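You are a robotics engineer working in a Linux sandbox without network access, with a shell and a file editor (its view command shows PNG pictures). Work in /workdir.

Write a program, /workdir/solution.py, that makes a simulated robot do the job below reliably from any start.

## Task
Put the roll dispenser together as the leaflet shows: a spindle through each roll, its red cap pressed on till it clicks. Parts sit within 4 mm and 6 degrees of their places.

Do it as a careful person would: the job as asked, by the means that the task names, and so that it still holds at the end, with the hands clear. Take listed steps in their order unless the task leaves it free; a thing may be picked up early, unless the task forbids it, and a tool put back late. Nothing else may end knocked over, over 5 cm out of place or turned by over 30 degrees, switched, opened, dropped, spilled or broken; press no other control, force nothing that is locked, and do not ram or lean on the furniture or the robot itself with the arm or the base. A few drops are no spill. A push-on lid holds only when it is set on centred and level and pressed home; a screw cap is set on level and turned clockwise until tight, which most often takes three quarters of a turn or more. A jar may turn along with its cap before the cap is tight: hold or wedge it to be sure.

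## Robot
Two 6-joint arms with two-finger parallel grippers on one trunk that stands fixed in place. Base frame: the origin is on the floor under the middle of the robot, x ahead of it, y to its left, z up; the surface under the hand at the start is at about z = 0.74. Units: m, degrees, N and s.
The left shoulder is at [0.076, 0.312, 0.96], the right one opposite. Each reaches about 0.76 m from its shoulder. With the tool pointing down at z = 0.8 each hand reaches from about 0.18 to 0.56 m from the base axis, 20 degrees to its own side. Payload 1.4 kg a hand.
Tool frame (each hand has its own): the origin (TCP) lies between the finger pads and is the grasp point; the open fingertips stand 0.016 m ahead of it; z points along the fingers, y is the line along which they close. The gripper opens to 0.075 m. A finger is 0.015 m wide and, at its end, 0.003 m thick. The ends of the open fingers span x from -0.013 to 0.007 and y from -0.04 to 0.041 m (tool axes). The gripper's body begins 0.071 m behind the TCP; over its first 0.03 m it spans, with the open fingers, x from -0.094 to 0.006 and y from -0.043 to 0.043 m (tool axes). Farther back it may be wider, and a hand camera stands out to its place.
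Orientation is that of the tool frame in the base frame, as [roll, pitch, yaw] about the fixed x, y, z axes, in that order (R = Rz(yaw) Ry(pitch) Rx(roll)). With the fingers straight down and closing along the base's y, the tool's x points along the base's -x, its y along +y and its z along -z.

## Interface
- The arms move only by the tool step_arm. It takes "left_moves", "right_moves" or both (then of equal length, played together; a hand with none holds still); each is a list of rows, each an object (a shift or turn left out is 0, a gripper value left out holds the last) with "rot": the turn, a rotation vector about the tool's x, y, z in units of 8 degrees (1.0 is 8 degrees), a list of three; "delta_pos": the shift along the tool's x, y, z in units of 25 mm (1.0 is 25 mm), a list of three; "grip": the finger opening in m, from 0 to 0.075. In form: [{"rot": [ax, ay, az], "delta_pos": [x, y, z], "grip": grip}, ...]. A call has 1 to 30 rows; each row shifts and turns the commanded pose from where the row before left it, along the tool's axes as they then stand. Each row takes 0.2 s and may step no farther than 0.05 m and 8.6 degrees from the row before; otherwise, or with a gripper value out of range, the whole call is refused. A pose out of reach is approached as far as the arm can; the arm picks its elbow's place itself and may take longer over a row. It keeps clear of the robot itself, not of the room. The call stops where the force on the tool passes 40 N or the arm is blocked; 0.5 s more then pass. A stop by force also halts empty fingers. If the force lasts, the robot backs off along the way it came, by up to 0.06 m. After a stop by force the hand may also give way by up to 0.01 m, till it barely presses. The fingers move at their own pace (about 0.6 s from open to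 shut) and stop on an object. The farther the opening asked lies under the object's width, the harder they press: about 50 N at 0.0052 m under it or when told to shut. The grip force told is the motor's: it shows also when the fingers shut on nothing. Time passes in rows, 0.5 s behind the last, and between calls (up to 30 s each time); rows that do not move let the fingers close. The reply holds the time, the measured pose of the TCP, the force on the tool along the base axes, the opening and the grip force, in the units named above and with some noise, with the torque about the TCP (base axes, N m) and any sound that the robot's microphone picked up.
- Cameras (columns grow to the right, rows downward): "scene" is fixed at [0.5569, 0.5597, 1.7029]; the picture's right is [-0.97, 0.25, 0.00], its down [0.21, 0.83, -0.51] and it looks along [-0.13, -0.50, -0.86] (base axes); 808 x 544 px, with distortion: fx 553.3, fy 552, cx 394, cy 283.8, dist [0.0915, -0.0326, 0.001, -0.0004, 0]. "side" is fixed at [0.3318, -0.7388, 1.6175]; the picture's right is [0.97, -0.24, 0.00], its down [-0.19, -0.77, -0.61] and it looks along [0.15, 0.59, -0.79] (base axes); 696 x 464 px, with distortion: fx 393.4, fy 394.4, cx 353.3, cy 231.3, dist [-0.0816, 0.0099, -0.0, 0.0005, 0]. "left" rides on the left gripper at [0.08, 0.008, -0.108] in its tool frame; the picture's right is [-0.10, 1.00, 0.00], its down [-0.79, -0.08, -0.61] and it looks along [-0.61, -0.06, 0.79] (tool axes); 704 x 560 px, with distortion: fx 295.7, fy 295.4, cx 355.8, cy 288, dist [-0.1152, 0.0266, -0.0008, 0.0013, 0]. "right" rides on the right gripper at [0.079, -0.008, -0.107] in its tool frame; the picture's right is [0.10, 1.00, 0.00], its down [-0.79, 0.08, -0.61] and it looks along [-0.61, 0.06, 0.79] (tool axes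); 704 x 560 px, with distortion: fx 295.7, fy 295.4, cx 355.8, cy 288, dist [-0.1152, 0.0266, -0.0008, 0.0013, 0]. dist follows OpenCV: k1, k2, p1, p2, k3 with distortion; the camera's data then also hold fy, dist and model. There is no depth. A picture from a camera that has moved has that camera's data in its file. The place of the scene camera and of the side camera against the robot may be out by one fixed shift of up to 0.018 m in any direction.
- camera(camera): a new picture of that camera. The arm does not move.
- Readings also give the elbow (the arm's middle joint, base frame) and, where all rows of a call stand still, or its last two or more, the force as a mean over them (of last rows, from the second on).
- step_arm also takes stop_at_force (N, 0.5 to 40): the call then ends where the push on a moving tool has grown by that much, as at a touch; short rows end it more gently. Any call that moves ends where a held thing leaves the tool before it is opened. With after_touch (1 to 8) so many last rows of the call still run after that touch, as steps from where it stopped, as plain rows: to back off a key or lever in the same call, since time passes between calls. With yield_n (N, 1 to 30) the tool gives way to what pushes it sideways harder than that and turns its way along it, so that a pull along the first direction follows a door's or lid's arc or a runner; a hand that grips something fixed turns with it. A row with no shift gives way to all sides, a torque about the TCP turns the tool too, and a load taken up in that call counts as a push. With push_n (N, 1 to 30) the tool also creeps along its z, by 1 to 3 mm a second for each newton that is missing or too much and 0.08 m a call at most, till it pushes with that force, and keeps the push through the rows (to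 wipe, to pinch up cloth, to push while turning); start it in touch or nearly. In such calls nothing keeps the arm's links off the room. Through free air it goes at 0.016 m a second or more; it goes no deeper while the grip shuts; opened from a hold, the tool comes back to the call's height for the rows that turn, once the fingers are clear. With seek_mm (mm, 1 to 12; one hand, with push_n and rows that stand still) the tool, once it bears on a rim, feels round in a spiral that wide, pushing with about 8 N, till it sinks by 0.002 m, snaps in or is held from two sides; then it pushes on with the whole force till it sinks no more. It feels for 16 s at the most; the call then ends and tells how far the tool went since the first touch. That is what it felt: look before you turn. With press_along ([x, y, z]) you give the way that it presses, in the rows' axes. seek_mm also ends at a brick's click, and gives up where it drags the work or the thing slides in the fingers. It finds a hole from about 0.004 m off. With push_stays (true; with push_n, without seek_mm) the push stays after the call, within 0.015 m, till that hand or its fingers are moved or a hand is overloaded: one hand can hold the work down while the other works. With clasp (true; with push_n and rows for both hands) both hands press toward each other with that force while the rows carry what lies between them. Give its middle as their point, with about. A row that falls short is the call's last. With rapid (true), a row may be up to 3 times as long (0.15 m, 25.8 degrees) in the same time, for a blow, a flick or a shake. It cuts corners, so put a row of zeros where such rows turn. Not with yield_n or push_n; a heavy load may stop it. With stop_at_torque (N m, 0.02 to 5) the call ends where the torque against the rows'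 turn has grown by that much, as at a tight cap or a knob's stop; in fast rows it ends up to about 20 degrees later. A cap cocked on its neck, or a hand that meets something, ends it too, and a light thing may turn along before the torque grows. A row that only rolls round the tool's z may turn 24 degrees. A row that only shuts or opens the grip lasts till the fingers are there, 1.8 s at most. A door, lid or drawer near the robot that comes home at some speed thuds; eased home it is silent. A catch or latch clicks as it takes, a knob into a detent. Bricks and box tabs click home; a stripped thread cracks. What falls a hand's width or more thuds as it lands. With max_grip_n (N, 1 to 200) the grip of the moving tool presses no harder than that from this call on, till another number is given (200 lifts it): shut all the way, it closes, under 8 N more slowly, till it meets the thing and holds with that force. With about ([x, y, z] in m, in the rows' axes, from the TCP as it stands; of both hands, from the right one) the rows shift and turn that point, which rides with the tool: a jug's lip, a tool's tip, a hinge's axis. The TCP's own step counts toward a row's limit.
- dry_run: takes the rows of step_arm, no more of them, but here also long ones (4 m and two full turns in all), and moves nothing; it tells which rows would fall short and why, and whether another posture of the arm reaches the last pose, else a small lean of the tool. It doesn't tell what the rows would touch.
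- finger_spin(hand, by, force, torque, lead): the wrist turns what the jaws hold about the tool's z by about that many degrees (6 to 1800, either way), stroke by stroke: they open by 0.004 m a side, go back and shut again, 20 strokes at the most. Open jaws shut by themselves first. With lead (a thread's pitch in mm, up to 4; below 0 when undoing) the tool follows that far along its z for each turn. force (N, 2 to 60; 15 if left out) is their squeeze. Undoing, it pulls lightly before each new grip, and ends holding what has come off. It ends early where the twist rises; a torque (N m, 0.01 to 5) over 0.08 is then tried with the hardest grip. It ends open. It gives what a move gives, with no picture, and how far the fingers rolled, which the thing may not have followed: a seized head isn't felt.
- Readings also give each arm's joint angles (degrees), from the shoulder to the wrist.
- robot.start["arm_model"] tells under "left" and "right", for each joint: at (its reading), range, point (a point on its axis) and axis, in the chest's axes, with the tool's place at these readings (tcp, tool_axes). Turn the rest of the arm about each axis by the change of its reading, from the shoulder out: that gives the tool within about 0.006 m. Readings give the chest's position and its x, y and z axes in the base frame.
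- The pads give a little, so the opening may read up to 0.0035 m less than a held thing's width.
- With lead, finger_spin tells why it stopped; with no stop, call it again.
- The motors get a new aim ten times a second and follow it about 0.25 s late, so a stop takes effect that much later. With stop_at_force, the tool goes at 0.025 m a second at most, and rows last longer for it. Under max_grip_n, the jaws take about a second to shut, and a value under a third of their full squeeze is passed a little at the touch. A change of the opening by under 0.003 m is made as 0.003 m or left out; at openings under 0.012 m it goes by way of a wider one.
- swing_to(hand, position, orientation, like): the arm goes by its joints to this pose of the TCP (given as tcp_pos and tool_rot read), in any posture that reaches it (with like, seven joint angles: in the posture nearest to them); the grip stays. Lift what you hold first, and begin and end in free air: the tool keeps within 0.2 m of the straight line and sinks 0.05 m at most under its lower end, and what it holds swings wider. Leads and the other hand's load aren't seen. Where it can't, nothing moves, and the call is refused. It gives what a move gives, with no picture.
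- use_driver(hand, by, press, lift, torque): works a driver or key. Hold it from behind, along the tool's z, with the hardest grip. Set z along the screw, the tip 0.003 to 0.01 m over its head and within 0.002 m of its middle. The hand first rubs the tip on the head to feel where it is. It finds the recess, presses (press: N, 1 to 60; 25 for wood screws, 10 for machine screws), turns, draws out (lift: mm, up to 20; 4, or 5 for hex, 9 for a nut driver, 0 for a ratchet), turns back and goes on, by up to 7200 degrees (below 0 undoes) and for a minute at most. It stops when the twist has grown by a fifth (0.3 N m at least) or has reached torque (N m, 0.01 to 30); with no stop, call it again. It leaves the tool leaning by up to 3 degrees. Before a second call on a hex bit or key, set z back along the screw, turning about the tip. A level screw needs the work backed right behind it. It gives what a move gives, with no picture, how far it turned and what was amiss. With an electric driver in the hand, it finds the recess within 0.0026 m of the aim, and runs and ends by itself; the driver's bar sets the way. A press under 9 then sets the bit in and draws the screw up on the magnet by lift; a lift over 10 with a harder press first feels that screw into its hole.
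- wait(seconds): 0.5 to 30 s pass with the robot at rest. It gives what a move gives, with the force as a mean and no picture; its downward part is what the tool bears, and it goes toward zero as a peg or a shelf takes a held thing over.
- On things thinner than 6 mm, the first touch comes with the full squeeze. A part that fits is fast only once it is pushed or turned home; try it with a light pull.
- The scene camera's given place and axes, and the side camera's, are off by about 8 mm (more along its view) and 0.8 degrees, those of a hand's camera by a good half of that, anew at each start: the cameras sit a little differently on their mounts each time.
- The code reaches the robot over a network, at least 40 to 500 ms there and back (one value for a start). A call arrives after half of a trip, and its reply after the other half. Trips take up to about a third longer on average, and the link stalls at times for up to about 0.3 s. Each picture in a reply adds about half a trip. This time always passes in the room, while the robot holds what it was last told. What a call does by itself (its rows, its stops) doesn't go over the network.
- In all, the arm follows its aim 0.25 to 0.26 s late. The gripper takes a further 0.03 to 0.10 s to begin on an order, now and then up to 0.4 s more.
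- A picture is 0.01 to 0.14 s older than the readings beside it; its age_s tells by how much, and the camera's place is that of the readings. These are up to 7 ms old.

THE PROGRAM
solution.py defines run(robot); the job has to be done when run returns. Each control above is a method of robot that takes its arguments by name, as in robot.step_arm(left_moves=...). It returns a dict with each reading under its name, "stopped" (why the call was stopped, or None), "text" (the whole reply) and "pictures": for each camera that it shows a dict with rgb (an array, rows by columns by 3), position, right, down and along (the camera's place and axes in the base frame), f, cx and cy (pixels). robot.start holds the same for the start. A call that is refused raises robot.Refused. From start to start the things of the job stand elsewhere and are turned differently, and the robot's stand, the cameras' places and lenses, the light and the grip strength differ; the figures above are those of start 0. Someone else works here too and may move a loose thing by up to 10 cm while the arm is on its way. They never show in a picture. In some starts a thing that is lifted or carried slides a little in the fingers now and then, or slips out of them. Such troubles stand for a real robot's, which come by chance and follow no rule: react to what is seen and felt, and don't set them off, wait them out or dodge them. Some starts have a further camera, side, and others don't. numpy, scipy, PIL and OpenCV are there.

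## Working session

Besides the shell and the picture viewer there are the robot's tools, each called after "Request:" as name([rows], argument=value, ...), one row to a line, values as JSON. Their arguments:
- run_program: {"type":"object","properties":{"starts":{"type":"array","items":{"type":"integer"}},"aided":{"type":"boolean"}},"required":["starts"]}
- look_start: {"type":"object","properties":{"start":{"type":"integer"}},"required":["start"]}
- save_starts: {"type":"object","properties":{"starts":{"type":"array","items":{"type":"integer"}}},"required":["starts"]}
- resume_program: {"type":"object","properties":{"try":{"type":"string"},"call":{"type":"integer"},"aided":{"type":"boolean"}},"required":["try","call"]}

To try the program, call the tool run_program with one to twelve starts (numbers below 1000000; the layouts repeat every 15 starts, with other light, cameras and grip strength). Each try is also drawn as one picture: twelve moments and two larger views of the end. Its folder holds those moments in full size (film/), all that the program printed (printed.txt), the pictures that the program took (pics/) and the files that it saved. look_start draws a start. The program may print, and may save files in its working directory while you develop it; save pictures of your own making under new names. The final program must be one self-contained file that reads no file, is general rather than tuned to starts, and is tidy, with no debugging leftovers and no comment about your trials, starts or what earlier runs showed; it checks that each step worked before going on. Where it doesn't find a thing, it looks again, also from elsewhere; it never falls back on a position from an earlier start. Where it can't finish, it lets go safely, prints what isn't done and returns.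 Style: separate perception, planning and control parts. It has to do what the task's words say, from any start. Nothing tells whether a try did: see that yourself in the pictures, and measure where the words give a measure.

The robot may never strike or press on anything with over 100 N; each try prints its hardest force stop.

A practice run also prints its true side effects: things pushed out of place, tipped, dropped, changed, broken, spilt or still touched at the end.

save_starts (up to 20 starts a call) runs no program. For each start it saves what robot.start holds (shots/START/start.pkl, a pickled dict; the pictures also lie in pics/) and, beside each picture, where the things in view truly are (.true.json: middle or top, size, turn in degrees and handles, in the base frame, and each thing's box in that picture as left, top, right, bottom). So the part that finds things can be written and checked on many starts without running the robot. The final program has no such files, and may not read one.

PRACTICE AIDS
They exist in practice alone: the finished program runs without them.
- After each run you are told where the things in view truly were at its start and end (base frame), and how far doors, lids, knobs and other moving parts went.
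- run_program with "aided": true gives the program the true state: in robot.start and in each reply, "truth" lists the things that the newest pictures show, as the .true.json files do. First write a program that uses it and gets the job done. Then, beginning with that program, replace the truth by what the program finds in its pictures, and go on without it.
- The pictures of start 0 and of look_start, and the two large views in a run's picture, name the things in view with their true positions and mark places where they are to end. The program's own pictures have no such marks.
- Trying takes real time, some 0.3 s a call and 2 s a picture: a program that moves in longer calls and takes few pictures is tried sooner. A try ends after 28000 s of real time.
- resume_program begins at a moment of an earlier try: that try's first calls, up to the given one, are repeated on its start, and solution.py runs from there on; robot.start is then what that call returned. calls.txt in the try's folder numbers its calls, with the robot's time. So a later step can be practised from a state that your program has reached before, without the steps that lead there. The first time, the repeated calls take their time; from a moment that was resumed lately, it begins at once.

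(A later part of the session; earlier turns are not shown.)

```bash
cd /workdir; cat src/d_belief.py src/e_view.py
```

```text
# ======================================================================================
# Perception: the estimate of where everything is
# ======================================================================================
ROLLS = ('green roll', 'white roll', 'brown roll')
SPINDLES = ('spindle 1', 'spindle 2', 'spindle 3')
CAPS = ('cap 1', 'cap 2', 'cap 3')
THINGS = ('leaflet', 'frame', 'rest', *ROLLS, 'bar', *SPINDLES, *CAPS)
FIXED_CAMERAS = ('scene', 'side')
ARM_SLACK = spread(0.9, 0.13)


def make_shapes():
    return {'frame': frame_shape(), 'rest': rest_shape(), 'bar': bar_shape(), 'leaflet': leaflet_shape(),
            **dict(zip(ROLLS, map(roll_shape, (GREEN, PALE, BROWN)))),
            **dict.fromkeys(SPINDLES, spindle_shape()), **dict.fromkeys(CAPS, cap_shape())}


def stance(name):
    """How a thing lies on the table, as its pose over the origin."""
    if name in SPINDLES:
        return pose((0, 0, TABLE + 0.010), turn(EY * -1.8 * DEG))
    return pose((0, 0, TABLE + (0.022 if name in ROLLS else 0.0137 if name in CAPS else 0.011 if name == 'bar' else 0)))


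def lying(shift, yaw):
    """Covariance of a thing on the table whose place (mm) and turn (degrees) are uncertain."""
    return spread((shift, shift, 0.4), (0.15, 0.15, yaw))


def grip_play(local, shift, angle):
    """Covariance of a held thing that may have slid and turned about the grasp point."""
    carry = twist_carry(local[:3, 3])
    return carry @ spread(shift, angle) @ carry.T


class Belief:
    """A tree of uncertain poses with one joint covariance (an iterated Kalman filter).

    Each arm has a shoulder, offsets of its joints' readings, some slack at the tool, which is
    forgotten as the arm moves, and a camera. A thing hangs on the table, a hand or another thing.
    """

    def __init__(self):
        names = [f'{part} {hand}' for hand in HANDS for part in ('shoulder', 'joints', 'camera')]
        names += [*HANDS, *THINGS, *(f'camera {name}' for name in FIXED_CAMERAS)]
        self.slot = {name: slice(6 * k, 6 * k + 6) for k, name in enumerate(names)}
        self.cov = np.zeros((6 * len(names),) * 2)
        self.parent, self.local, self.read_joints, self.lost_at = {}, {}, {}, {}
        self.table_top, self.mouth_votes = None, dict.fromkeys(CAPS, 0.0)
        self.opening = dict.fromkeys(HANDS, OPEN)
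        self.shapes = make_shapes()
        for hand in HANDS:
            self.put(f'shoulder {hand}', None, pose(shoulder(hand)), spread(3, 0.4))
            self.put(f'joints {hand}', f'shoulder {hand}', np.zeros(6), np.eye(6) * (2.2 * DEG) ** 2)
            self.put(hand, f'joints {hand}', np.eye(4), ARM_SLACK)

    def put(self, name, parent, local, cov):
        """Sets a pose anew, with its covariance in the parent's axes."""
        slot = self.slot[name]
        self.parent[name], self.local[name] = parent, local
        self.cov[slot], self.cov[:, slot] = 0, 0
        self.cov[slot, slot] = cov

    def snapshot(self):
        return dict(self.parent), dict(self.local), self.cov.copy()

    def restore(self, snapshot):
        self.parent, self.local, self.cov = (part.copy() for part in snapshot)

    def loosen(self, name, cov):
        self.cov[self.slot[name], self.slot[name]] += cov

    def forget(self, name):
        """What hangs on a forgotten thing is known again once that is found."""
        if self.knows(name):
            self.lost_at[name] = self.pose(name)[:3, 3]
        self.parent.pop(name, None)
        self.mouth_votes[name] = 0.0

    def play(self, name, wide):
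        """How far a thing may have crept since it was last seen or, if wide, have been nudged."""
        if self.parent[name] is None:
            return lying(8, 5) if wide else spread((0.2, 0.2, 0.05), (0.02, 0.02, 0.08))
        if self.parent[name] in HANDS:
            return grip_play(self.local[name], *(((7, 0.5, 5), (1.5, 7, 1)) if wide else ((0.4, 0.1, 0.4), (0.1, 0.4, 0.1))))
        return spread((4, 2.5, 2.5), 1.5) if wide else spread((0.5, 0.1, 0.1), 0.05)

    def grasped(self, name, hand):
        """The closing jaws centre a thing between them and square it to their faces."""
        T = self.relative(name, hand)[0]
        if name != 'frame':
            along, across = unit(T[:3, 0] * (1, 0, 1)), EY if T[1, 1] > 0 else -EY
            T = pose(T[:3, 3] * (1, 0, 1), np.c_[along, across, np.cross(along, across)])
        self.put(name, hand, T, grip_play(T, (1.5, 0.5, 1.5), (0.7, 1.0, 0.5)))

    def laid_down(self, name):
        T = self.pose(name)
        self.put(name, None, flat_pose(*T[:2, 3], 0, heading(T)) @ stance(name), lying(3, 2))

    def seated(self, names, cradle):
        """The one of these things that sits on a cradle's axis, or None."""
        fitted = [name for name in names if self.parent.get(name) == 'frame']
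        return next((name for name in fitted if norm(self.local[name][1:3, 3] - (CRADLES[cradle], AXIS_HEIGHT)) < 0.006), None)

    def load(self, hand):
        """The thing that the hand carries, or None."""
        return next(iter(self.children(hand)), None)

    def knows(self, name):
        return name is None or name in self.parent and self.knows(self.parent[name])

    def known(self):
        return [name for name in THINGS if self.knows(name)]

    def children(self, name):
        return [child for child in self.known() if self.parent[child] == name]

    def set_reading(self, hand, tool):
        """Takes the tool's pose as the motors tell it."""
        q = solve_joints(shifted(tool, -shoulder(hand)))
        way = norm((q - self.read_joints.get(hand, q)) * (1, 1, 1, 0.5, 0.5, 0.2))
        self.read_joints[hand] = q
        if way > 0.1 * DEG:
            kept, slot = 0.9 * np.exp(-way / 0.25), self.slot[hand]
            self.local[hand] = nudged(np.eye(4), kept * twist_between(np.eye(4), self.local[hand]))
            self.cov[slot] *= kept
            self.cov[:, slot] *= kept
            self.loosen(hand, (1 - kept ** 2) * ARM_SLACK)
            self.loosen(f'joints {hand}', np.eye(6) * min(way, 0.5) * (0.04 * DEG) ** 2)

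    def joints(self, hand):
        return self.read_joints[hand] + self.local[f'joints {hand}']

    def step(self, name):
        """A pose in its parent's frame, and the twist of it that each of its six states gives."""
        if not name.startswith('joints'):
            return self.local[name], np.eye(6)
        T, points, axes = chain(self.joints(name.split()[1]))
        return T, np.vstack([np.cross(axes, T[:3, 3] - points).T, axes.T])

    def pose(self, name):
        return np.eye(4) if name is None else self.pose(self.parent[name]) @ self.step(name)[0]

    def locate(self, name):
        """A pose in the base frame, and its twist as a linear function of the state."""
        if name is None:
            return np.eye(4), np.zeros((6, len(self.cov)))
        outer, J = self.locate(self.parent[name])
        local, own = self.step(name)
        T = outer @ local
        J = twist_carry(T[:3, 3] - outer[:3, 3]) @ J
        J[:, self.slot[name]] += twist_turn(outer[:3, :3]) @ own
        return T, J

    def relative(self, name, base):
        """The same, seen from another pose of the tree."""
        (T, J), (B, K) = self.locate(name), self.locate(base)
        return inverse(B) @ T, twist_turn(B[:3, :3].T) @ (J - twist_carry(T[:3, 3] - B[:3, 3]) @ K)

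    def expected(self, name, base):
        T, H = self.relative(name, base)
        return T, H @ self.cov @ H.T

    def surprise(self, name, camera, sighting):
        """Squared Mahalanobis distance of a sighting from what is expected."""
        T, cov = self.expected(name, camera)
        miss = sighting.weights @ twist_between(T, sighting.pose) + sighting.rest
        return miss @ np.linalg.solve(sighting.weights @ cov @ sighting.weights.T + np.eye(6), miss)

    def learn(self, name, camera, sighting):
        before, change = dict(self.local), np.zeros(len(self.cov))
        for _ in range(3):
            T, H = self.relative(name, camera)
            H = sighting.weights @ H
            miss = sighting.weights @ twist_between(T, sighting.pose) + sighting.rest
            gain = np.linalg.solve(H @ self.cov @ H.T + np.eye(6), H @ self.cov).T
            change = gain @ (miss + H @ change)
            for key, value in before.items():
                step = change[self.slot[key]]
                self.local[key] = value + step if value.ndim == 1 else nudged(value, step)
        self.cov -= gain @ H @ self.cov
        self.cov = (self.cov + self.cov.T) / 2

    # ---- the arms as they truly stand ----
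    def joints_for(self, hand, tools):
        """True joint angles that bring the tool to these poses, and the room that they leave."""
        tools = np.asarray(tools)
        q = solve_joints(inverse(self.pose(f'shoulder {hand}')) @ tools @ inverse(self.local[hand]))
        room = np.minimum(joint_room(q - self.local[f'joints {hand}']), (q[..., 2] - ELBOW_KINK - 10 * DEG) / 2)
        return q, np.minimum(room, (mount_gap(tools) - 5 * MM) * 0.4 * DEG / MM)

    def tool_at(self, hand, q):
        return self.pose(f'shoulder {hand}') @ chain(q)[0] @ self.local[hand]

    def balls(self, hand, q):
        return apply(self.pose(f'shoulder {hand}'), arm_balls(chain(q)[1]))

    def gripper(self, hand):
        return gripper_shape(round(self.opening[hand] / MM))


# ======================================================================================
# Perception: fitting a shape to a picture
# ======================================================================================
Sighting = namedtuple('Sighting', 'pose weights rest count matched coloured evidence share')


class View:
    """One picture: its lens, maps of how well each pixel suits each colour, and where the robot hides it."""

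    def __init__(self, picture, table_tone=None):
        self.focus = np.array([picture['f'], picture.get('fy', picture['f'])])
        self.centre = np.array([picture['cx'], picture['cy']])
        self.distortion = np.r_[picture.get('dist', []), np.zeros(5)][:5]
        rgb = cv2.GaussianBlur(picture['rgb'].astype(np.float32), (0, 0), 0.7)
        self.size = np.array(rgb.shape[1::-1])
        self.red = rgb[..., 0]
        self.contrast = rgb - 0.6 * rgb.mean(2, keepdims=True)
        red, green, blue = np.log(cv2.GaussianBlur(rgb, (0, 0), 0.7) + 4).transpose(2, 0, 1)
        tones = np.dstack([red - blue, red + blue - 2 * green, (red + green + blue) / 3])
        self.table_tone = self.find_table(tones, table_tone)
        warm, pink, light = (tones - self.table_tone.astype(np.float32)).transpose(2, 0, 1)
        plain = ramp(warm, 0.05, 0.16) * ramp(warm, 0.75, 0.5) * ramp(np.abs(pink), 0.45, 0.25)
        self.colours = np.array([
            plain * ramp(light, -0.3, 0.1),
            plain * ramp(light, -0.9, -0.5),
            ramp(light, -0.35, -0.7) * ramp(np.abs(pink), 0.5, 0.3) * ramp(warm, 0.9, 0.6) * ramp(warm, 0, 0.1),
            ramp(pink, 0.25, 0.55) * ramp(warm, 0.4, 0.7),
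            ramp(pink, -0.5, -0.9) * ramp(warm + pink, 0.1, -0.3),
            ramp(warm, 0.5, 0.75) * ramp(pink, 0.35, 0.15) * ramp(warm + pink, 0.2, 0.45),
            ramp(warm, 0.16, 0.08) * ramp(np.abs(pink), 0.16, 0.08) * ramp(light, -0.8, -0.5)])
        self.open = np.pad(np.ones(self.size[::-1] - 8, np.uint8), 4)

    @staticmethod
    def find_table(tones, guess):
        """The table is the bluest large surface."""
        tones = tones[::4, ::4].reshape(-1, 3)
        tones = tones[tones[:, 2] > 3.7]
        tone = np.median(tones[tones[:, 0] <= np.percentile(tones[:, 0], 12)], 0) if guess is None else guess
        for _ in range(3):
            near = norm(tones[:, :2] - tone[:2], axis=1) < 0.07
            if near.mean() > 0.04:
                tone = np.median(tones[near], 0)
        return tone

    def project(self, points):
        """Pixels of points in the camera's frame; far outside the picture for what the lens can't see."""
        flat = points[..., :2] / np.maximum(points[..., 2:], 1e-3)
        x, y = flat[..., :1], flat[..., 1:]
        k1, k2, p1, p2, k3 = self.distortion
        r2 = np.minimum(x * x + y * y, 3.0)
        bent = flat * (1 + r2 * (k1 + r2 * (k2 + r2 * k3)) + 2 * (p1 * y + p2 * x)) + r2 * (p2, p1)
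        return bent * self.focus + self.centre

    def cover(self, points, margin=3):
        """Marks the convex hull of the points as hidden."""
        points = points[points[:, 2] > 0.02]
        if len(points) > 2:
            hull = cv2.convexHull(np.clip(self.project(points), -3000, 3000).astype(np.int32))
            cv2.fillConvexPoly(self.open, hull, 0)
            cv2.polylines(self.open, [hull], True, 0, 2 * margin + 1)

    def index(self, pixels):
        pixels = np.clip(pixels + 0.5, 0, self.size - 1).astype(np.int32)
        return pixels[..., 1], pixels[..., 0]

    def shows(self, pixels):
        return self.open[self.index(pixels)] > 0

    def suits(self, pixels, colour):
        return self.colours[(colour, *self.index(pixels))]

    def redness(self, pixels):
        return self.red[self.index(pixels)] + 1

    def sample(self, pixels):
        pixels = pixels.astype(np.float32)
        return cv2.remap(self.contrast, pixels, None, cv2.INTER_LINEAR, borderMode=cv2.BORDER_REPLICATE)


class Fitter:
    """Finds the pose, in the camera's frame, that lays a shape's edges on those of a picture."""

    def __init__(self, view, shape, others=()):
        self.view, self.shape, self.others = view, shape, others
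        self.random, self.whole = np.random.default_rng(0), 1

    def in_plain_view(self, points):
        plain = self.view.shows(self.view.project(points))
        for shape, other in self.others:
            back = inverse(other)
            plain &= ~shape.hides(apply(back, points), back[:3, 3], 2 * MM)
        return plain

    def shows_patch(self, T, number):
        points, colour = self.shape.patches[number]
        pixels = self.view.project(apply(T, points))
        return (self.view.suits(pixels, colour) * self.view.shows(pixels)).mean() > 0.4

    def visible(self, T):
        """The edges that neither point at the camera nor lie behind other things."""
        eye = inverse(T)[:3, 3]
        edges = self.shape.outline(eye)
        keep = norm(np.cross(edges.tangent, unit(edges.point - eye)), axis=1) > 0.3
        self.whole = keep.sum()
        for shape, other in self.others:
            back = inverse(other)
            keep[keep] = ~shape.hides(apply(back @ T, edges.point[keep]), back[:3, 3], 0.0)
        return subset(edges, keep & (apply(T, edges.point)[:, 2] > 0.03))

    def laid(self, edges, T):
        """Pixels, outward normals, the pixels' change with a twist, and pixels to a metre."""
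        points = apply(T, edges.point)
        pixels = self.view.project(points)
        lens = (self.view.project(points[:, None] + 1e-5 * np.eye(3)) - pixels[:, None]).transpose(0, 2, 1) / 1e-5
        along = unit(np.einsum('nij,nj->ni', lens, edges.tangent @ T[:3, :3].T))
        normals = along[:, ::-1] * (-1, 1)
        facing = np.einsum('ni,nij,nj->n', normals, lens, edges.outward @ T[:3, :3].T)
        J = np.concatenate([lens, np.cross((points - T[:3, 3])[:, None], lens)], 2)
        return pixels, normals * np.where(facing < 0, -1, 1)[:, None], J, self.view.focus[0] / points[:, 2]

    def scatter(self, T, cov):
        """Tries many poses drawn from the prior, in ever narrower rounds, by the colours along the outline."""
        view, edges = self.view, self.visible(T)
        edges = subset(edges, (np.abs(view.project(apply(T, edges.point)) - view.centre) < view.size * 0.6).all(1))
        rim = edges.outward.any(1)
        edges = subset(edges, np.argsort(self.random.random(len(rim)) * np.where(rim, 1, 3))[:180])
        if len(edges.point) < 8:
            return T
        rim = edges.outward.any(1)
        values, vectors = np.linalg.eigh(cov)
        root = vectors * np.sqrt(np.maximum(values, 0))
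        centre, width = np.zeros(6), 1.3
        for _ in range(6):
            pixels, normals, J, scale = self.laid(edges, nudged(T, root @ centre))
            blur = width * np.percentile(norm(np.einsum('ni,nik->nk', normals, J @ root), axis=1), 80)
            if blur < 0.9:
                break
            draws = self.random.normal(size=(1500 if blur > 6 else 500, 6)) * width
            tried = pixels + (draws @ (J @ root).reshape(-1, 6).T).reshape(len(draws), -1, 2)
            step = normals * np.clip(np.minimum(blur / 2, 4 * MM * scale), 2, 8)[:, None]
            gain = rim * (view.suits(tried - step, edges.colour) - view.suits(tried + step, edges.colour))
            if blur < 8:
                jump = np.abs(view.sample(tried + 1.2 * normals) - view.sample(tried - 1.2 * normals)).sum(2)
                gain = gain + 0.6 * jump / (jump + 15)
            score = (gain * view.shows(tried)).mean(1) - 0.002 * ((centre + draws) ** 2).sum(1)
            best = np.argsort(-score)[:8]
            best = best[norm((tried[best] - tried[best[0]]).mean(1), axis=1) < blur / 2]
            centre, width = centre + draws[best].mean(0), width * 0.42
        return nudged(T, root @ centre)

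    def find_edges(self, edges, pixels, normals, reach):
        """How far along each normal the likeliest edge lies, and how clear it is."""
        offsets = np.arange(-reach - 1, reach + 1.01, 0.5)
        line = pixels[:, None] + normals[:, None] * offsets[:, None]
        aside = (normals[:, ::-1] * (1, -1))[:, None]
        profile = sum(self.view.sample(line + k * aside) for k in (-1, 0, 1)) / 3
        slope = norm(profile[:, 2:] - profile[:, :-2], axis=2)
        middle, line, offsets = slope[:, 1:-1], line[:, 2:-2], offsets[2:-2]
        colour, step = edges.colour[:, None], 2 * normals[:, None]
        sides = self.view.suits(line - step, colour) - self.view.suits(line + step, colour)
        score = middle / (middle + 4) * (1 + 0.7 * sides * edges.outward.any(1)[:, None])
        score *= np.exp(-(offsets / reach) ** 2) * ((middle >= slope[:, 2:]) & (middle > slope[:, :-2]) & (middle > 1.8))
        rows, best = np.arange(len(pixels)), score.argmax(1)
        a, b, c = (slope[rows, best + k] for k in range(3))
        return offsets[best] + 0.25 * (a - c) / np.minimum(a - 2 * b + c, -1e-6), (score.max(1) > 0) * np.minimum(b / 6, 1)

    def fit(self, expected, cov, floor=spread(0.25, 0.1)):
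        """The sighting nearest to the expected pose, or None where too little of the shape is in view."""
        cov = cov + spread(0.3, 0.15)
        T, stiffness = self.scatter(expected, cov), np.linalg.inv(cov)
        for turn_number, reach in enumerate((4, 3, 2, 2)):
            if turn_number % 2 == 0:
                edges = self.visible(T)
                edges = subset(edges, self.view.shows(self.view.project(apply(T, edges.point))))
                if len(edges.point) < 10:
                    return None
            pixels, normals, J, scale = self.laid(edges, T)
            J = np.einsum('ni,nik->nk', normals, J)
            offsets, clear = self.find_edges(edges, pixels, normals, reach)
            noise = 0.5 * np.sqrt(max(1.0, clear.sum() / 50))
            step, strayed = np.zeros(6), twist_between(expected, T)
            for _ in range(5):
                weight = clear / (1 + ((offsets - J @ step) / (0.35 * reach)) ** 2) ** 2 / noise ** 2
                step = np.linalg.solve(J.T * weight @ J + stiffness, J.T * weight @ offsets - stiffness @ strayed)
            T = nudged(T, step)
        misses, rim = offsets - J @ step, edges.outward.any(1)
        swell = rim * np.hypot(0.3, 0.25 * MM * scale)
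        packed = np.linalg.qr(np.c_[J, swell, misses] * np.sqrt(weight)[:, None], mode='r')[:6]
        A, bias, rest = packed[:, :6], packed[:, 6], packed[:, 7]
        whiten = np.linalg.inv(np.linalg.cholesky(np.eye(6) + np.outer(bias, bias) + A @ floor @ A.T))
        hits = (clear > 0) & (np.abs(misses) < 1.1)
        inside = self.view.suits(pixels - 2.5 * normals, edges.colour)[rim]
        return Sighting(T, whiten @ A, whiten @ rest, len(hits), hits.mean(), inside.mean() if rim.any() else 0.0,
                        (clear * hits).sum() - 0.6 * (~hits).sum(), len(hits) / self.whole)
```

```bash
cd /workdir; cat src/f_eyes.py
```

```text
# ======================================================================================
# Perception: finding and following the things
# ======================================================================================
# Things that look like no other, and so can show where a camera stands.
LANDMARKS = ('frame', *ROLLS, 'bar')
# Parts of these larger things can be taken for the thing, so they have to be found first.
MISTAKABLE = {'white roll': ['frame'], 'bar': ['frame', 'rest'], **dict.fromkeys(SPINDLES, ['frame', 'rest', 'bar'])}
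SEARCH_YAWS = {'leaflet': range(-140, -39, 2), **dict.fromkeys(('rest', *SPINDLES), range(0, 360, 4)),
               **dict.fromkeys(('frame', 'bar', *ROLLS), range(0, 180, 4)), **dict.fromkeys(CAPS, range(0, 180, 10))}


class Sweep:
    """Searches the whole table, as one picture shows it, for a shape's colours."""
    STEP = 0.004
    XS, YS = np.arange(0.0, 1.1, STEP), np.arange(-1.1, 1.1, STEP)
    GRID = np.stack(np.meshgrid(XS, YS, [0.0], indexing='ij'), -1).reshape(-1, 3)

    def __init__(self, view, camera):
        self.view, self.to_camera, self.pixels = view, inverse(camera), {}
        blue = (self.layer(TABLE, BLUE) > 0).reshape(len(self.XS), -1).astype(np.uint8)
        top = self.GRID[cv2.morphologyEx(blue, cv2.MORPH_OPEN, np.ones((7, 7), np.uint8)).ravel() > 0, :2]
        self.low, self.high = (top.min(0), top.max(0)) if len(top) else (np.zeros(2), np.ones(2))
        low, high = np.maximum(self.low - 0.1, (0.12, -0.95)), np.minimum(self.high + 0.1, (0.9, 0.95))
        self.spots = np.flatnonzero(((self.GRID[:, :2] > low) & (self.GRID[:, :2] < high)).all(1))

    def layer(self, height, colour):
        """A plan of the colour at this height: 0.5 where it shows, -0.5 where not, 0 where hidden."""
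        height = TABLE + round((height - TABLE) / 0.006) * 0.006
        if height not in self.pixels:
            self.pixels[height] = self.view.index(self.view.project(apply(self.to_camera, self.GRID + EZ * height)))
        return ((self.view.colours[colour] - 0.5) * self.view.open)[self.pixels[height]]

    def offsets(self, points, yaw):
        cells = np.round(points @ turn(EZ * yaw).T / self.STEP).astype(int)
        return cells[:, 0] * len(self.YS) + cells[:, 1]

    @staticmethod
    def mean(layer, spots, offsets):
        return layer.take(spots + offsets[:, None], mode='clip').mean(0)

    def candidates(self, shape, lie, yaws, count=6):
        patches = [(apply(lie, points), colour) for points, colour in shape.patches]
        layers = [self.layer(points[:, 2].mean(), colour) for points, colour in patches]
        corners = apply(lie, np.vstack(shape.corners))
        low, high, main = corners.min(0) - 0.007, corners.max(0) + 0.007, patches[0][1]
        shares = lattice(*[np.linspace(0, 1, 7)] * 2, [0])
        ring = low + shares[(shares[:, :2] % 1 == 0).any(1)] * (high - low)
        around = np.minimum(self.layer(TABLE, main), self.layer(min(high[2] - 0.007, TABLE + 0.05), main))
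        size = (high - low)[:2]
        stride = 2 if size.min() > 0.05 else 1
        spots = self.spots[(self.spots % len(self.YS) % stride == 0) & (self.spots // len(self.YS) % stride == 0)]
        found = []
        for yaw in yaws:
            offsets = [self.offsets(points, yaw) for points, _ in patches]
            left = spots
            for pair in offsets[0][[[1, -2], [2, -1]]]:
                left = left[self.mean(layers[0], left, pair) > 0.1]
            inside = np.mean([self.mean(layer, left, o) for layer, o in zip(layers, offsets)], 0)
            score = 2 * inside if patches[-1][1] == BLUE else inside - self.mean(around, left, self.offsets(ring, yaw))
            found += [(score[k], left[k], yaw) for k in np.argsort(-score)[:30] if score[k] > 0.3]
        chosen = []
        for score, spot, yaw in sorted(found, reverse=True):
            if len(chosen) < count and all(norm(self.GRID[spot] - p) > np.clip(0.4 * size.min(), 0.025, 0.05) for p, _ in chosen):
                chosen.append((self.GRID[spot], yaw))
        return [flat_pose(*p, yaw) @ lie for p, yaw in chosen]


class Eyes:
    """Brings each new picture into the belief."""

    def __init__(self, belief):
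        self.belief = belief
        self.given_mount, self.table_tone, self.calibrated = {}, {}, set()

    def see(self, name, picture, tool=None, wanted=()):
        """Follows the known things, searches for the others, and returns those that it saw.

        A thing that is wanted or should show, but isn't seen at its place, is searched for, too.
        """
        belief, camera = self.belief, f'camera {name}'
        self.place_camera(name, picture, tool)
        view = View(picture, self.table_tone.get(name))
        self.table_tone[name] = view.table_tone
        if name in HANDS and name not in self.calibrated and not belief.load(name):
            self.calibrate(name, view)
        self.cover_robot(view, camera)
        before = belief.snapshot()
        seen, amiss = self.follow_all(view, camera, wanted)
        if self.is_astray(seen, amiss):
            belief.restore(before)
            belief.loosen(*((f'joints {name}', np.eye(6) * (1.5 * DEG) ** 2) if name in HANDS else (camera, spread(6, 0.6))))
            seen, amiss = self.follow_all(view, camera, wanted)
            if self.is_astray(seen, amiss):
                belief.restore(before)
                return set()
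        if belief.known() and min(self.doubt(thing, camera) for thing in belief.known()) > 0.015:
            return seen
        sweep = Sweep(view, belief.pose(camera))
        for thing in THINGS:
            sought = thing not in belief.parent or thing in amiss and belief.parent[thing] in (None, 'rest')
            if sought and self.search(thing, sweep, camera):
                seen.add(thing)
        if name == 'scene':
            belief.table_top = sweep.low, sweep.high
        for cap in seen.intersection(CAPS):
            if belief.parent[cap] is None:
                self.tell_ends(cap, view, camera)
        return seen

    def place_camera(self, name, picture, tool):
        belief, camera = self.belief, f'camera {name}'
        axes = np.c_[picture['right'], picture['down'], picture['along']]
        given = pose(picture['position'], Rotation.from_matrix(axes).as_matrix())
        if name not in HANDS:
            if not belief.knows(camera):
                belief.put(camera, None, given, spread(10, 0.8))
        elif name in self.given_mount:
            belief.set_reading(name, given @ inverse(self.given_mount[name]))
        else:
            self.given_mount[name] = inverse(tool) @ given
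            belief.put(camera, name, self.given_mount[name], spread(4.5, 0.4))

    def calibrate(self, hand, view):
        belief, camera = self.belief, f'camera {hand}'
        sighting = Fitter(view, FingerEdges(belief.opening[hand])).fit(*belief.expected(hand, camera), spread(0.3, 0.3))
        if sighting and sighting.matched > 0.7:
            belief.learn(hand, camera, sighting)
            self.calibrated.add(hand)

    def cover_robot(self, view, camera):
        belief = self.belief
        to_camera = inverse(belief.pose(camera))
        for corners in mount_shape().corners:
            view.cover(apply(to_camera, lattice(*np.linspace(corners.min(0), corners.max(0), 8).T)))
        for hand in HANDS:
            own = camera == f'camera {hand}'
            for corners in belief.gripper(hand).corners[:-1 if own else None]:
                points = np.vstack([corners, (corners[:, None] + corners).reshape(-1, 3) / 2])
                view.cover(apply(to_camera @ belief.pose(hand), points))
            if not own:
                centres = belief.balls(hand, belief.joints(hand))
                balls = apply(to_camera, centres[:, None] + ARM_RADIUS * unit(lattice(*[(-1, 0, 1)] * 3)))
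                for pair in zip(balls, balls[1:]):
                    view.cover(np.vstack(pair))

    def fitter(self, thing, view, camera):
        belief = self.belief
        to_camera = inverse(belief.pose(camera))
        others = [(belief.shapes[name], to_camera @ belief.pose(name)) for name in belief.known() if name != thing]
        return Fitter(view, belief.shapes[thing], others)

    def doubt(self, thing, camera):
        return np.sqrt(np.trace(self.belief.expected(thing, camera)[1][:3, :3]))

    def follow_all(self, view, camera, wanted):
        """Returns the things that were seen, and those that should have been."""
        belief, seen = self.belief, set()
        things = [thing for thing in belief.known() if self.is_in_view(thing, view, camera)]
        due = [thing for thing in things if thing != 'rest' and (thing in wanted or self.should_show(thing, view, camera))]

        def rank(thing):
            if thing not in LANDMARKS:
                return 1 + (thing in ('leaflet', 'rest'))
            sighting = self.doubt(thing, camera) > 0.01 and self.sight(thing, view, camera, np.zeros((6, 6)), True)
            return -sighting.matched ** 2 * sighting.share * (1.5 if thing == 'frame' else 1) if sighting else 0
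        things.sort(key=rank)
        for may_have_moved, thing in itertools.product((False, True), things):
            if thing not in seen and belief.knows(thing) and (seen or thing in LANDMARKS or self.doubt(thing, camera) < 0.012):
                if self.follow(thing, view, camera, may_have_moved):
                    seen.add(thing)
        return seen, set(due) - seen

    @staticmethod
    def is_astray(seen, amiss):
        """Where most things fail to show, the camera's place is wrong rather than theirs."""
        return len(amiss & {*ROLLS, *CAPS}) > max(1, len(seen & {'frame', *ROLLS, *CAPS}))

    def is_in_view(self, thing, view, camera):
        belief = self.belief
        if belief.parent[thing] in HANDS:
            return thing not in SPINDLES or camera != f'camera {belief.parent[thing]}'
        points = np.vstack([points for points, _ in belief.shapes[thing].patches])
        return view.shows(view.project(apply(belief.relative(thing, camera)[0], points))).any()

    def sight(self, thing, view, camera, play, strict):
        """A believable sighting of a known thing that has this much play on its parent, or None."""
        belief = self.belief
        expected, cov = belief.expected(thing, camera)
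        axes = twist_turn((inverse(belief.pose(camera)) @ belief.pose(belief.parent[thing]))[:3, :3])
        sighting = self.fitter(thing, view, camera).fit(expected, cov + axes @ play @ axes.T, self.floor(thing))
        return sighting if self.believable(sighting, strict) else None

    def follow(self, thing, view, camera, may_have_moved):
        belief = self.belief
        play = belief.play(thing, may_have_moved)
        sighting = self.sight(thing, view, camera, play, may_have_moved or self.doubt(thing, camera) > 0.01)
        if sighting is None:
            if may_have_moved and belief.parent[thing] not in HANDS and thing != 'rest' and self.is_gone(thing, view, camera):
                belief.forget(thing)
            return False
        belief.loosen(thing, play)
        if belief.surprise(thing, camera, sighting) > 22:
            belief.loosen(thing, -play)
            return False
        belief.learn(thing, camera, sighting)
        return True

    @staticmethod
    def believable(sighting, strict):
        if sighting is None or sighting.coloured < (0.35 if sighting.matched > 0.8 else 0.55):
            return False
        if strict:
            return sighting.matched > 0.64 and sighting.count >= 30 and sighting.share > 0.4
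        return sighting.matched > 0.5 and sighting.count >= 20

    @staticmethod
    def floor(thing):
        """The least error of a sighting; the leaflet's sheet is only roughly known."""
        return spread(6, 1.5) if thing == 'leaflet' else spread(0.25, 0.1)

    def should_show(self, thing, view, camera):
        points = apply(self.belief.relative(thing, camera)[0], self.belief.shapes[thing].patches[0][0])
        return self.fitter(thing, view, camera).in_plain_view(points).mean() > 0.7

    def is_gone(self, thing, view, camera):
        """Whether a thing's place lies in plain view and doesn't show its colour."""
        fitter, (expected, cov) = self.fitter(thing, view, camera), self.belief.expected(thing, camera)
        deviation = np.sqrt(np.diag(cov)[:3])
        points, colour = fitter.shape.patches[0]
        points = apply(expected, points)
        plain = fitter.in_plain_view(points)
        if norm(deviation) > 0.02 or plain.mean() < 0.5:
            return False
        shifts = lattice((-2, -1, 0, 1, 2), (-2, -1, 0, 1, 2), [0]) * deviation
        return view.suits(view.project(points[plain] + shifts[:, None]), colour).mean(1).max() < 0.45

    def places(self, thing, sweep):
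        """Groups of poses at which a thing may lie, the likeliest first."""
        belief = self.belief
        if not all(map(belief.knows, MISTAKABLE.get(thing, ()))):
            return
        lies = [stance(thing)]
        if thing in SPINDLES:
            yield from ([T] for T in belief.pose('rest') @ REST_SLOTS if not self.is_taken(thing, T))
            lies.append(pose(EZ * TABLE) @ REST_SLOTS[1])
        quarters = 4 if thing in ('frame', *CAPS) else 1
        for k, lie in enumerate(lies):
            for place in sweep.candidates(self.sought_shape(thing), lie, np.array(SEARCH_YAWS[thing]) * DEG):
                if not self.is_taken(thing, place, on_table=k == 0):
                    yield [nudged(place, np.r_[0, 0, 0, EZ * quarter * np.pi / 2]) for quarter in range(quarters)]

    def sought_shape(self, thing):
        """The rest is searched for once, while the spindles still lie on it."""
        return rest_shape(True) if thing == 'rest' else self.belief.shapes[thing]

    def search(self, thing, sweep, camera):
        belief, before = self.belief, self.belief.snapshot()
        for group in self.places(thing, sweep):
            found = [self.try_place(thing, T, sweep.view, camera) for T in group]
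            if any(found):
                sighting, T = max(filter(None, found), key=lambda entry: entry[0].evidence)
                belief.forget(thing)
                belief.put(thing, None, T, lying(60, 30))
                belief.learn(thing, camera, sighting)
                for spindle, slot in zip(SPINDLES, REST_SLOTS) if thing == 'rest' else ():
                    belief.put(spindle, 'rest', slot, spread((2, 0.7, 0.7), 0.3))
                return True
        belief.restore(before)
        return False

    def try_place(self, thing, T, view, camera):
        """A good sighting near a pose on the table, and that pose bettered; or None."""
        belief = self.belief
        for _ in range(2):
            belief.put(thing, None, T, lying(8, 20 if thing in CAPS else 5))
            fitter = Fitter(view, self.sought_shape(thing), self.fitter(thing, view, camera).others)
            sighting = fitter.fit(*self.around(thing, camera), self.floor(thing))
            if sighting is None or sighting.matched < 0.35:
                return None
            seen = belief.pose(camera) @ sighting.pose
            T = nudged(T, twist_between(T, seen) * (1, 1, 0, 0, 0, 1))
            least = 0.64 if thing in ('frame', 'rest') else 0.7
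            if self.believable(sighting, True) and sighting.matched > least and sighting.matched * sighting.share > 0.42:
                whole = thing not in SPINDLES or fitter.shows_patch(sighting.pose, 1)
                return (sighting, T) if whole and not self.is_taken(thing, seen) else None
        return None

    def around(self, thing, camera):
        """The pose to fit a candidate from: its place in the picture is known, its tilt and distance less so."""
        expected, cov = self.belief.expected(thing, camera)
        ray = unit(expected[:3, 3])
        across = np.c_[np.eye(3) - np.outer(ray, ray), np.zeros((3, 3))]
        cov = cov - cov @ across.T @ np.linalg.solve(across @ cov @ across.T + np.eye(3) * 0.008 ** 2, across @ cov)
        return expected, cov

    def is_taken(self, thing, T, on_table=False):
        """Whether another thing fills that place."""
        belief = self.belief
        points = apply(T, belief.shapes[thing].patches[0][0])
        others = [name for name in belief.known() if thing not in (name, belief.parent[name]) and (on_table or name != 'rest')]
        return any((belief.shapes[name].distance(apply(inverse(belief.pose(name)), points)) < 0.006).mean() > 0.4
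                   for name in others)

    def tell_ends(self, cap, view, camera):
        """The bore is darker than the rim round it; the closed end is even."""
        belief = self.belief
        T = belief.relative(cap, camera)[0]
        slant = -unit(T[:3, 3]) @ T[:3, 0]
        bore_size = abs(slant) * 0.012 * view.focus[0] / T[2, 3]
        ring = np.array([turn(EX * angle) @ EY for angle in np.arange(12) * np.pi / 6])
        middle, rim = (apply(T, EX * np.sign(slant) * CAP_HALF + ring * radius) for radius in (0.002, 0.01))
        if bore_size > 3.5 and self.fitter(cap, view, camera).in_plain_view(middle).all():
            ratio = np.median(view.redness(view.project(middle))) / np.median(view.redness(view.project(rim)))
            vote = (ramp(ratio, 0.85, 0.72) - 0.7 * ramp(ratio, 0.86, 0.94)) * ramp(bore_size, 3, 8)
            belief.mouth_votes[cap] += vote * np.sign(slant)
            if belief.mouth_votes[cap] < 0:
                belief.mouth_votes[cap] *= -1
                belief.local[cap] = belief.local[cap] @ HALF_TURN
```

```bash
cd /workdir; cat src/g_plan.py
```

```text
# ======================================================================================
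# Planning: clearance and ways through the air
# ======================================================================================
FAR = 0.03
HAND_BALLS = ((-0.044, 0, -0.08), (0.06, 0, -0.11))


@functools.lru_cache(maxsize=None)
def hand_skin():
    """Points on the shut hand, the way that each goes as it opens, and the margin that each keeps."""
    shape = gripper_shape(20)
    fine, coarse = shape.skin(5 * MM), shape.skin(16 * MM)
    points = np.vstack([fine[fine[:, 2] > -0.025], coarse[coarse[:, 2] <= -0.025]])
    points = np.vstack([points[shape.distance(points) > -1 * MM], WRIST_IN_TOOL])
    way = np.outer(np.sign(points[:, 1]) * (points[:, 2] > -0.06), EY / 2)
    return points - 0.02 * way, way, np.r_[0.007 * ramp(-points[:-1, 2], 0.0, 0.07), 0.055]


@functools.lru_cache(maxsize=None)
def thing_skin(shape):
    return shape.skin(0.016 if min(shape.high - shape.low) > 0.05 else 0.01)


class Space:
    """The table, the known things and the other arm at each of the given postures, as obstacles for one hand."""

    def __init__(self, belief, hand, skip=(), postures=()):
        self.belief, self.hand, other = belief, hand, OTHER[hand]
        solids = [(belief.shapes[name], belief.pose(name), 0.015 if name == 'leaflet' else 0.0)
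                  for name in belief.known() if name not in skip and belief.parent[name] != hand]
        solids.append((mount_shape(), np.eye(4), 0.0))
        solids += [(belief.gripper(other), belief.tool_at(other, q), 0.008) for q in postures]
        self.arm = np.reshape([belief.balls(other, q) for q in postures], (-1, 3))
        self.hands = np.reshape([apply(belief.tool_at(other, q), HAND_BALLS) for q in postures], (-1, 3))
        self.solids = [(shape, inverse(T), margin) for shape, T, margin in solids]
        boxes = np.array([apply(T, lattice(*zip(s.low - margin, s.high + margin))) for s, T, margin in solids])
        self.lows, self.highs = boxes.min(1), boxes.max(1)

    def gaps(self, poses, points, margins=0.0, table=1.0, far=FAR):
        """For each pose, how far its points stay from everything (far at most); table scales the height."""
        poses = np.reshape(poses, (-1, 4, 4))
        world = poses[:, :3, :3] @ points.T + poses[:, :3, 3:]
        margins = np.broadcast_to(margins, len(points))
        gaps = np.minimum((world[:, 2] - TABLE - margins).min(1) * table, far)
        low, high = world - margins - far, world + margins + far
        overlap = (low.min((0, 2)) < self.highs) & (high.max((0, 2)) > self.lows)
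        for k in np.flatnonzero(overlap.all(1)):
            shape, back, margin = self.solids[k]
            near = ((low < self.highs[k, :, None]) & (high > self.lows[k, :, None])).all(1) & (gaps[:, None] > 0)
            which, point = np.nonzero(near)
            if len(which):
                np.minimum.at(gaps, which, shape.distance(apply(back, world[which, :, point])) - margins[point] - margin)
        for centre in self.arm:
            if norm(np.clip(centre, low.min((0, 2)), high.max((0, 2))) - centre) < ARM_RADIUS:
                gaps = np.minimum(gaps, (norm(world - centre[:, None], axis=1) - margins).min(1) - ARM_RADIUS - 0.01)
        return gaps

    def hand_gaps(self, tools, opening, table=1.0, far=FAR):
        points, way, margins = hand_skin()
        return self.gaps(tools, points + opening * way, margins, table, far)

    def moving_gaps(self, joints, opening):
        """The same at these joint angles, for the hand, what it holds, and its arm against the other one."""
        belief, load = self.belief, self.belief.load(self.hand)
        tools = np.array([belief.tool_at(self.hand, q) for q in joints])
        gaps = self.hand_gaps(tools, opening)
        if load:
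            gaps = np.minimum(gaps, self.gaps(tools @ belief.local[load], thing_skin(belief.shapes[load])))
        arms = np.array([belief.balls(self.hand, q) for q in joints])
        apart = norm(arms[:, :, None] - np.vstack([self.arm, self.hands]), axis=3).min((1, 2), initial=1.0)
        return np.minimum(gaps, apart - 2 * ARM_RADIUS - 0.01)


def joint_line(a, b, step=4 * DEG):
    return np.linspace(a, b, int(np.abs((b - a) * (1.3, 1.3, 1, 1, 1, 0.7)).max() / step) + 2)[1:]


def plan_way(belief, hand, goal, opening):
    """Joint angles to go through toward the goal, over the things; None if there is no clear way."""
    space, start = Space(belief, hand, postures=[belief.joints(OTHER[hand])]), belief.joints(hand)

    def raised(q, angle):
        q = q + np.array([0, -1.2, 0.2, 1, 0, 0]) * angle * DEG
        q[3] = min(q[3], JOINT_HIGH[3] - 3 * DEG + belief.local[f'joints {hand}'][3])
        return q
    ends, best = space.moving_gaps([start, goal], opening), (-np.inf, None)
    if ends[1] < min(ends[0], 0):
        return None
    for up, down in sorted(itertools.product((0, 6, 14, 26), repeat=2), key=sum):
        corners = [start] + [raised(q, angle) for q, angle in ((start, up), (goal, down)) if angle] + [goal]
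        way = np.vstack([joint_line(a, b) for a, b in zip(corners, corners[1:])])
        steps = np.arange(len(way))
        needed = np.minimum(np.minimum(ends[0] + 2 * MM * steps, ends[1] + 2 * MM * steps[::-1]) - 3 * MM, 0.025)
        found = space.moving_gaps(way, opening)
        if (found >= needed).all():
            return corners[1:]
        if (found >= np.minimum(needed, 0.008)).all() and (found - needed).min() > best[0]:
            best = (found - needed).min(), corners[1:]
    return best[1]


def plan_view(belief, hands, targets, rays, distances, postures=()):
    """A hand and a pose of its tool from which its camera sees the targets, the first along one of the rays."""
    rolls = np.array([turn(EZ * roll * DEG) for roll in range(0, 360, 20)])
    aims = np.array([facing(unit((u, v, 1))).T for u, v in ((0, -0.5), (0, -0.25), (0.5, -0.45), (-0.5, -0.45))])
    turns = (np.array([facing(ray) for ray in rays])[:, None, None] @ rolls[:, None] @ aims).reshape(len(rays), -1, 3, 3)
    cameras = np.tile(np.eye(4), (len(distances), *turns.shape[:2], 1, 1))
    cameras[..., :3, :3] = turns
    cameras[..., :3, 3] = targets[0] - np.multiply.outer(distances, rays)[:, :, None]
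    cameras = cameras.reshape(-1, 4, 4)
    points = (targets - cameras[:, None, :3, 3]) @ cameras[:, :3, :3]
    u, v = np.abs(points[..., 0] / points[..., 2]), points[..., 1] / points[..., 2]
    hidden = (points[..., 2] < 0.05) | (u > 1.05) | (v < -0.9) | (v > np.maximum(u - 0.5, -0.2))
    entries = []
    for hand in hands:
        tools = cameras @ inverse(belief.local[f'camera {hand}'])
        q, room = belief.joints_for(hand, tools)
        costs = 6 * hidden.mean(1) + 2 * ramp(room, 12 * DEG, 2 * DEG) + 0.5 * norm(q - belief.joints(hand), axis=1)
        space = Space(belief, hand, postures=postures)
        for k in [k for k in np.argsort(costs) if room[k] > 2 * DEG][:150]:
            if space.moving_gaps([q[k]], OPEN)[0] > 0.025:
                entries.append((costs[k], hand, tools[k]))
                break
    return min(entries, key=lambda entry: entry[0])[1:] if entries else None


def facing(ray):
    """A rotation that turns z into the ray."""
    side = unit(np.cross(ray, EX if abs(ray[0]) < 0.8 else EY))
    return np.c_[side, np.cross(ray, side), ray]


def downward(azimuths, tilts):
    """Rays that slant down by these tilts from the vertical, toward these azimuths."""
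    return np.array([turn(EZ * azimuth) @ turn(EY * -tilt * DEG) @ -EZ for azimuth in azimuths for tilt in tilts])


# ======================================================================================
# Planning: grasps
# ======================================================================================
def grasp_pose(along, pitch, flip, depth):
    """The tool in the frame of a long thing that it takes from above; the pitch leans it toward +x."""
    R = turn(EY * pitch) @ turn(EZ * np.pi * flip) @ TOOL_DOWN
    return pose(EX * along - R[:, 2] * depth, R)


def backed(tool, distance):
    """The tool drawn back along its fingers."""
    return tool @ pose(EZ * -distance)


HOVER = 0.065
# One end of a transfer: its choices, each a row of poses of the thing (the first is where the fingers
# close or open), what each choice costs, the fingers' opening, and what may be touched.
Station = namedtuple('Station', 'places costs opening skip')
Grasps = namedtuple('Grasps', 'poses costs')
Choice = namedtuple('Choice', 'cost hand grasp picks')


def tools_at(station, grasps):
    """Tool poses by grasp, choice and step; the last two steps lead away along the fingers."""
    tools = station.places @ np.reshape(grasps, (-1, 1, 1, 4, 4))
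    return np.concatenate([tools, backed(tools[:, :, :1], 0.03), backed(tools[:, :, :1], HOVER)], 2)


def reach_costs(belief, hand, tools, leeway):
    room = belief.joints_for(hand, tools)[1].min(-1) + leeway * 2.5 * DEG
    return np.where(room > 2 * DEG, 2 * ramp(room, 10 * DEG, 2 * DEG) ** 2, np.inf)


def cheapest(space, station, tools, costs, limit, leeway):
    """The cost and number of the station's best choice, with its clearance counted in."""
    best, order = (np.inf, None), np.argsort(costs)
    for batch in np.split(order, range(6, len(order), 6)):
        batch = batch[costs[batch] < min(limit, best[0] - 0.5)]
        if not len(batch):
            break
        gaps = space.hand_gaps(tools[batch, 0], station.opening, 2.5, 0.008) + leeway * 2 * MM
        for k, gap in sorted(zip(batch, gaps), key=lambda entry: costs[entry[0]] + narrowness(entry[1])):
            if costs[k] + narrowness(gap) < min(limit, best[0]):
                gap = min(gap, space.hand_gaps(tools[k, 1:], station.opening, 2.5, 0.008).min() + leeway * 2 * MM)
                best = min(best, (costs[k] + narrowness(gap), k), key=lambda entry: entry[0])
    return best


def narrowness(gap):
    return 3 * ramp(gap, 6.5 * MM, 1.5 * MM) ** 2 if gap > 1.5 * MM else np.inf


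def choose_grasp(belief, hands, grasps, stations, leeway=False, enough=8):
    """The hand, the grasp and the choice at each station that cost the least together, or None.

    With leeway, the margins that a first plan keeps may be used up.
    """
    entries, best = [], Choice(np.inf, None, None, None)
    tools = [tools_at(station, grasps.poses) for station in stations]
    for hand in hands:
        costs = [station.costs + reach_costs(belief, hand, T, leeway) for station, T in zip(stations, tools)]
        spaces = [Space(belief, hand, station.skip) for station in stations]
        bounds = grasps.costs + sum(c.min(1) for c in costs)
        entries += [(bounds[g], g, hand, costs, spaces) for g in np.flatnonzero(np.isfinite(bounds))]
    for total, g, hand, costs, spaces in sorted(entries, key=lambda entry: entry[0])[:80]:
        enough -= best.hand is not None
        if total >= best.cost - 0.1 or enough < 0:
            break
        picks = []
        for station, T, c, space in zip(stations, tools, costs, spaces):
            if total < best.cost:
                total -= c[g].min()
                cost, k = cheapest(space, station, T[g], c[g], best.cost - total, leeway)
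                total, picks = total + cost, picks + [k]
        if total < best.cost:
            best = Choice(total, hand, grasps.poses[g], picks)
    return best if best.hand else None


def one_grasp(grasp):
    return Grasps(grasp[None], np.zeros(1))


def keep_grasp(belief, hand, grasp, stations):
    return choose_grasp(belief, [hand], one_grasp(grasp), stations, leeway=True)


def grasps_of(alongs, pitches, depth, along_unit=30):
    """All grasps at these places (mm) and pitches (degrees); those in the middle and upright cost least."""
    table = lattice(alongs, pitches, (0, 1))
    poses = np.array([grasp_pose(along * MM, pitch * DEG, flip, depth) for along, pitch, flip in table])
    return Grasps(poses, (table[:, 0] / along_unit) ** 2 + (table[:, 1] / 30) ** 2)


def usual_grasps(grasps):
    """The cheapest grasp of each orientation."""
    poses = grasps.poses[np.argsort(grasps.costs)]
    return poses[np.sort(np.unique(poses[:, :3, :3].round(3) + 0.0, axis=0, return_index=True)[1])]


def round_station(rows, costs, opening, skip, most_lean, lifts=(0,)):
    """Any of these rows of poses, with the hand leaning sideways by up to so many degrees, if need be a little high."""
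    table = lattice(range(len(rows)), np.linspace(-1, 1, 2 * (most_lean // 6) + 1) * most_lean, lifts)
    places = [shifted(np.array(rows[int(k)]) @ spun(EX * lean * DEG), EZ * lift * MM) for k, lean, lift in table]
    costs = np.array(costs)[table[:, 0].astype(int)] + 2 * (table[:, 1] / max(most_lean, 1)) ** 2 + (table[:, 2] / 4) ** 2
    return Station(np.array(places), costs, opening, skip)


def upright_grasp(local):
    """The tool as seen from the round thing in it, rolled about the thing's axis till it stands above."""
    grasp = inverse(local)
    return spun(EX * -np.arctan2(grasp[1, 2], -grasp[2, 2])) @ grasp
```

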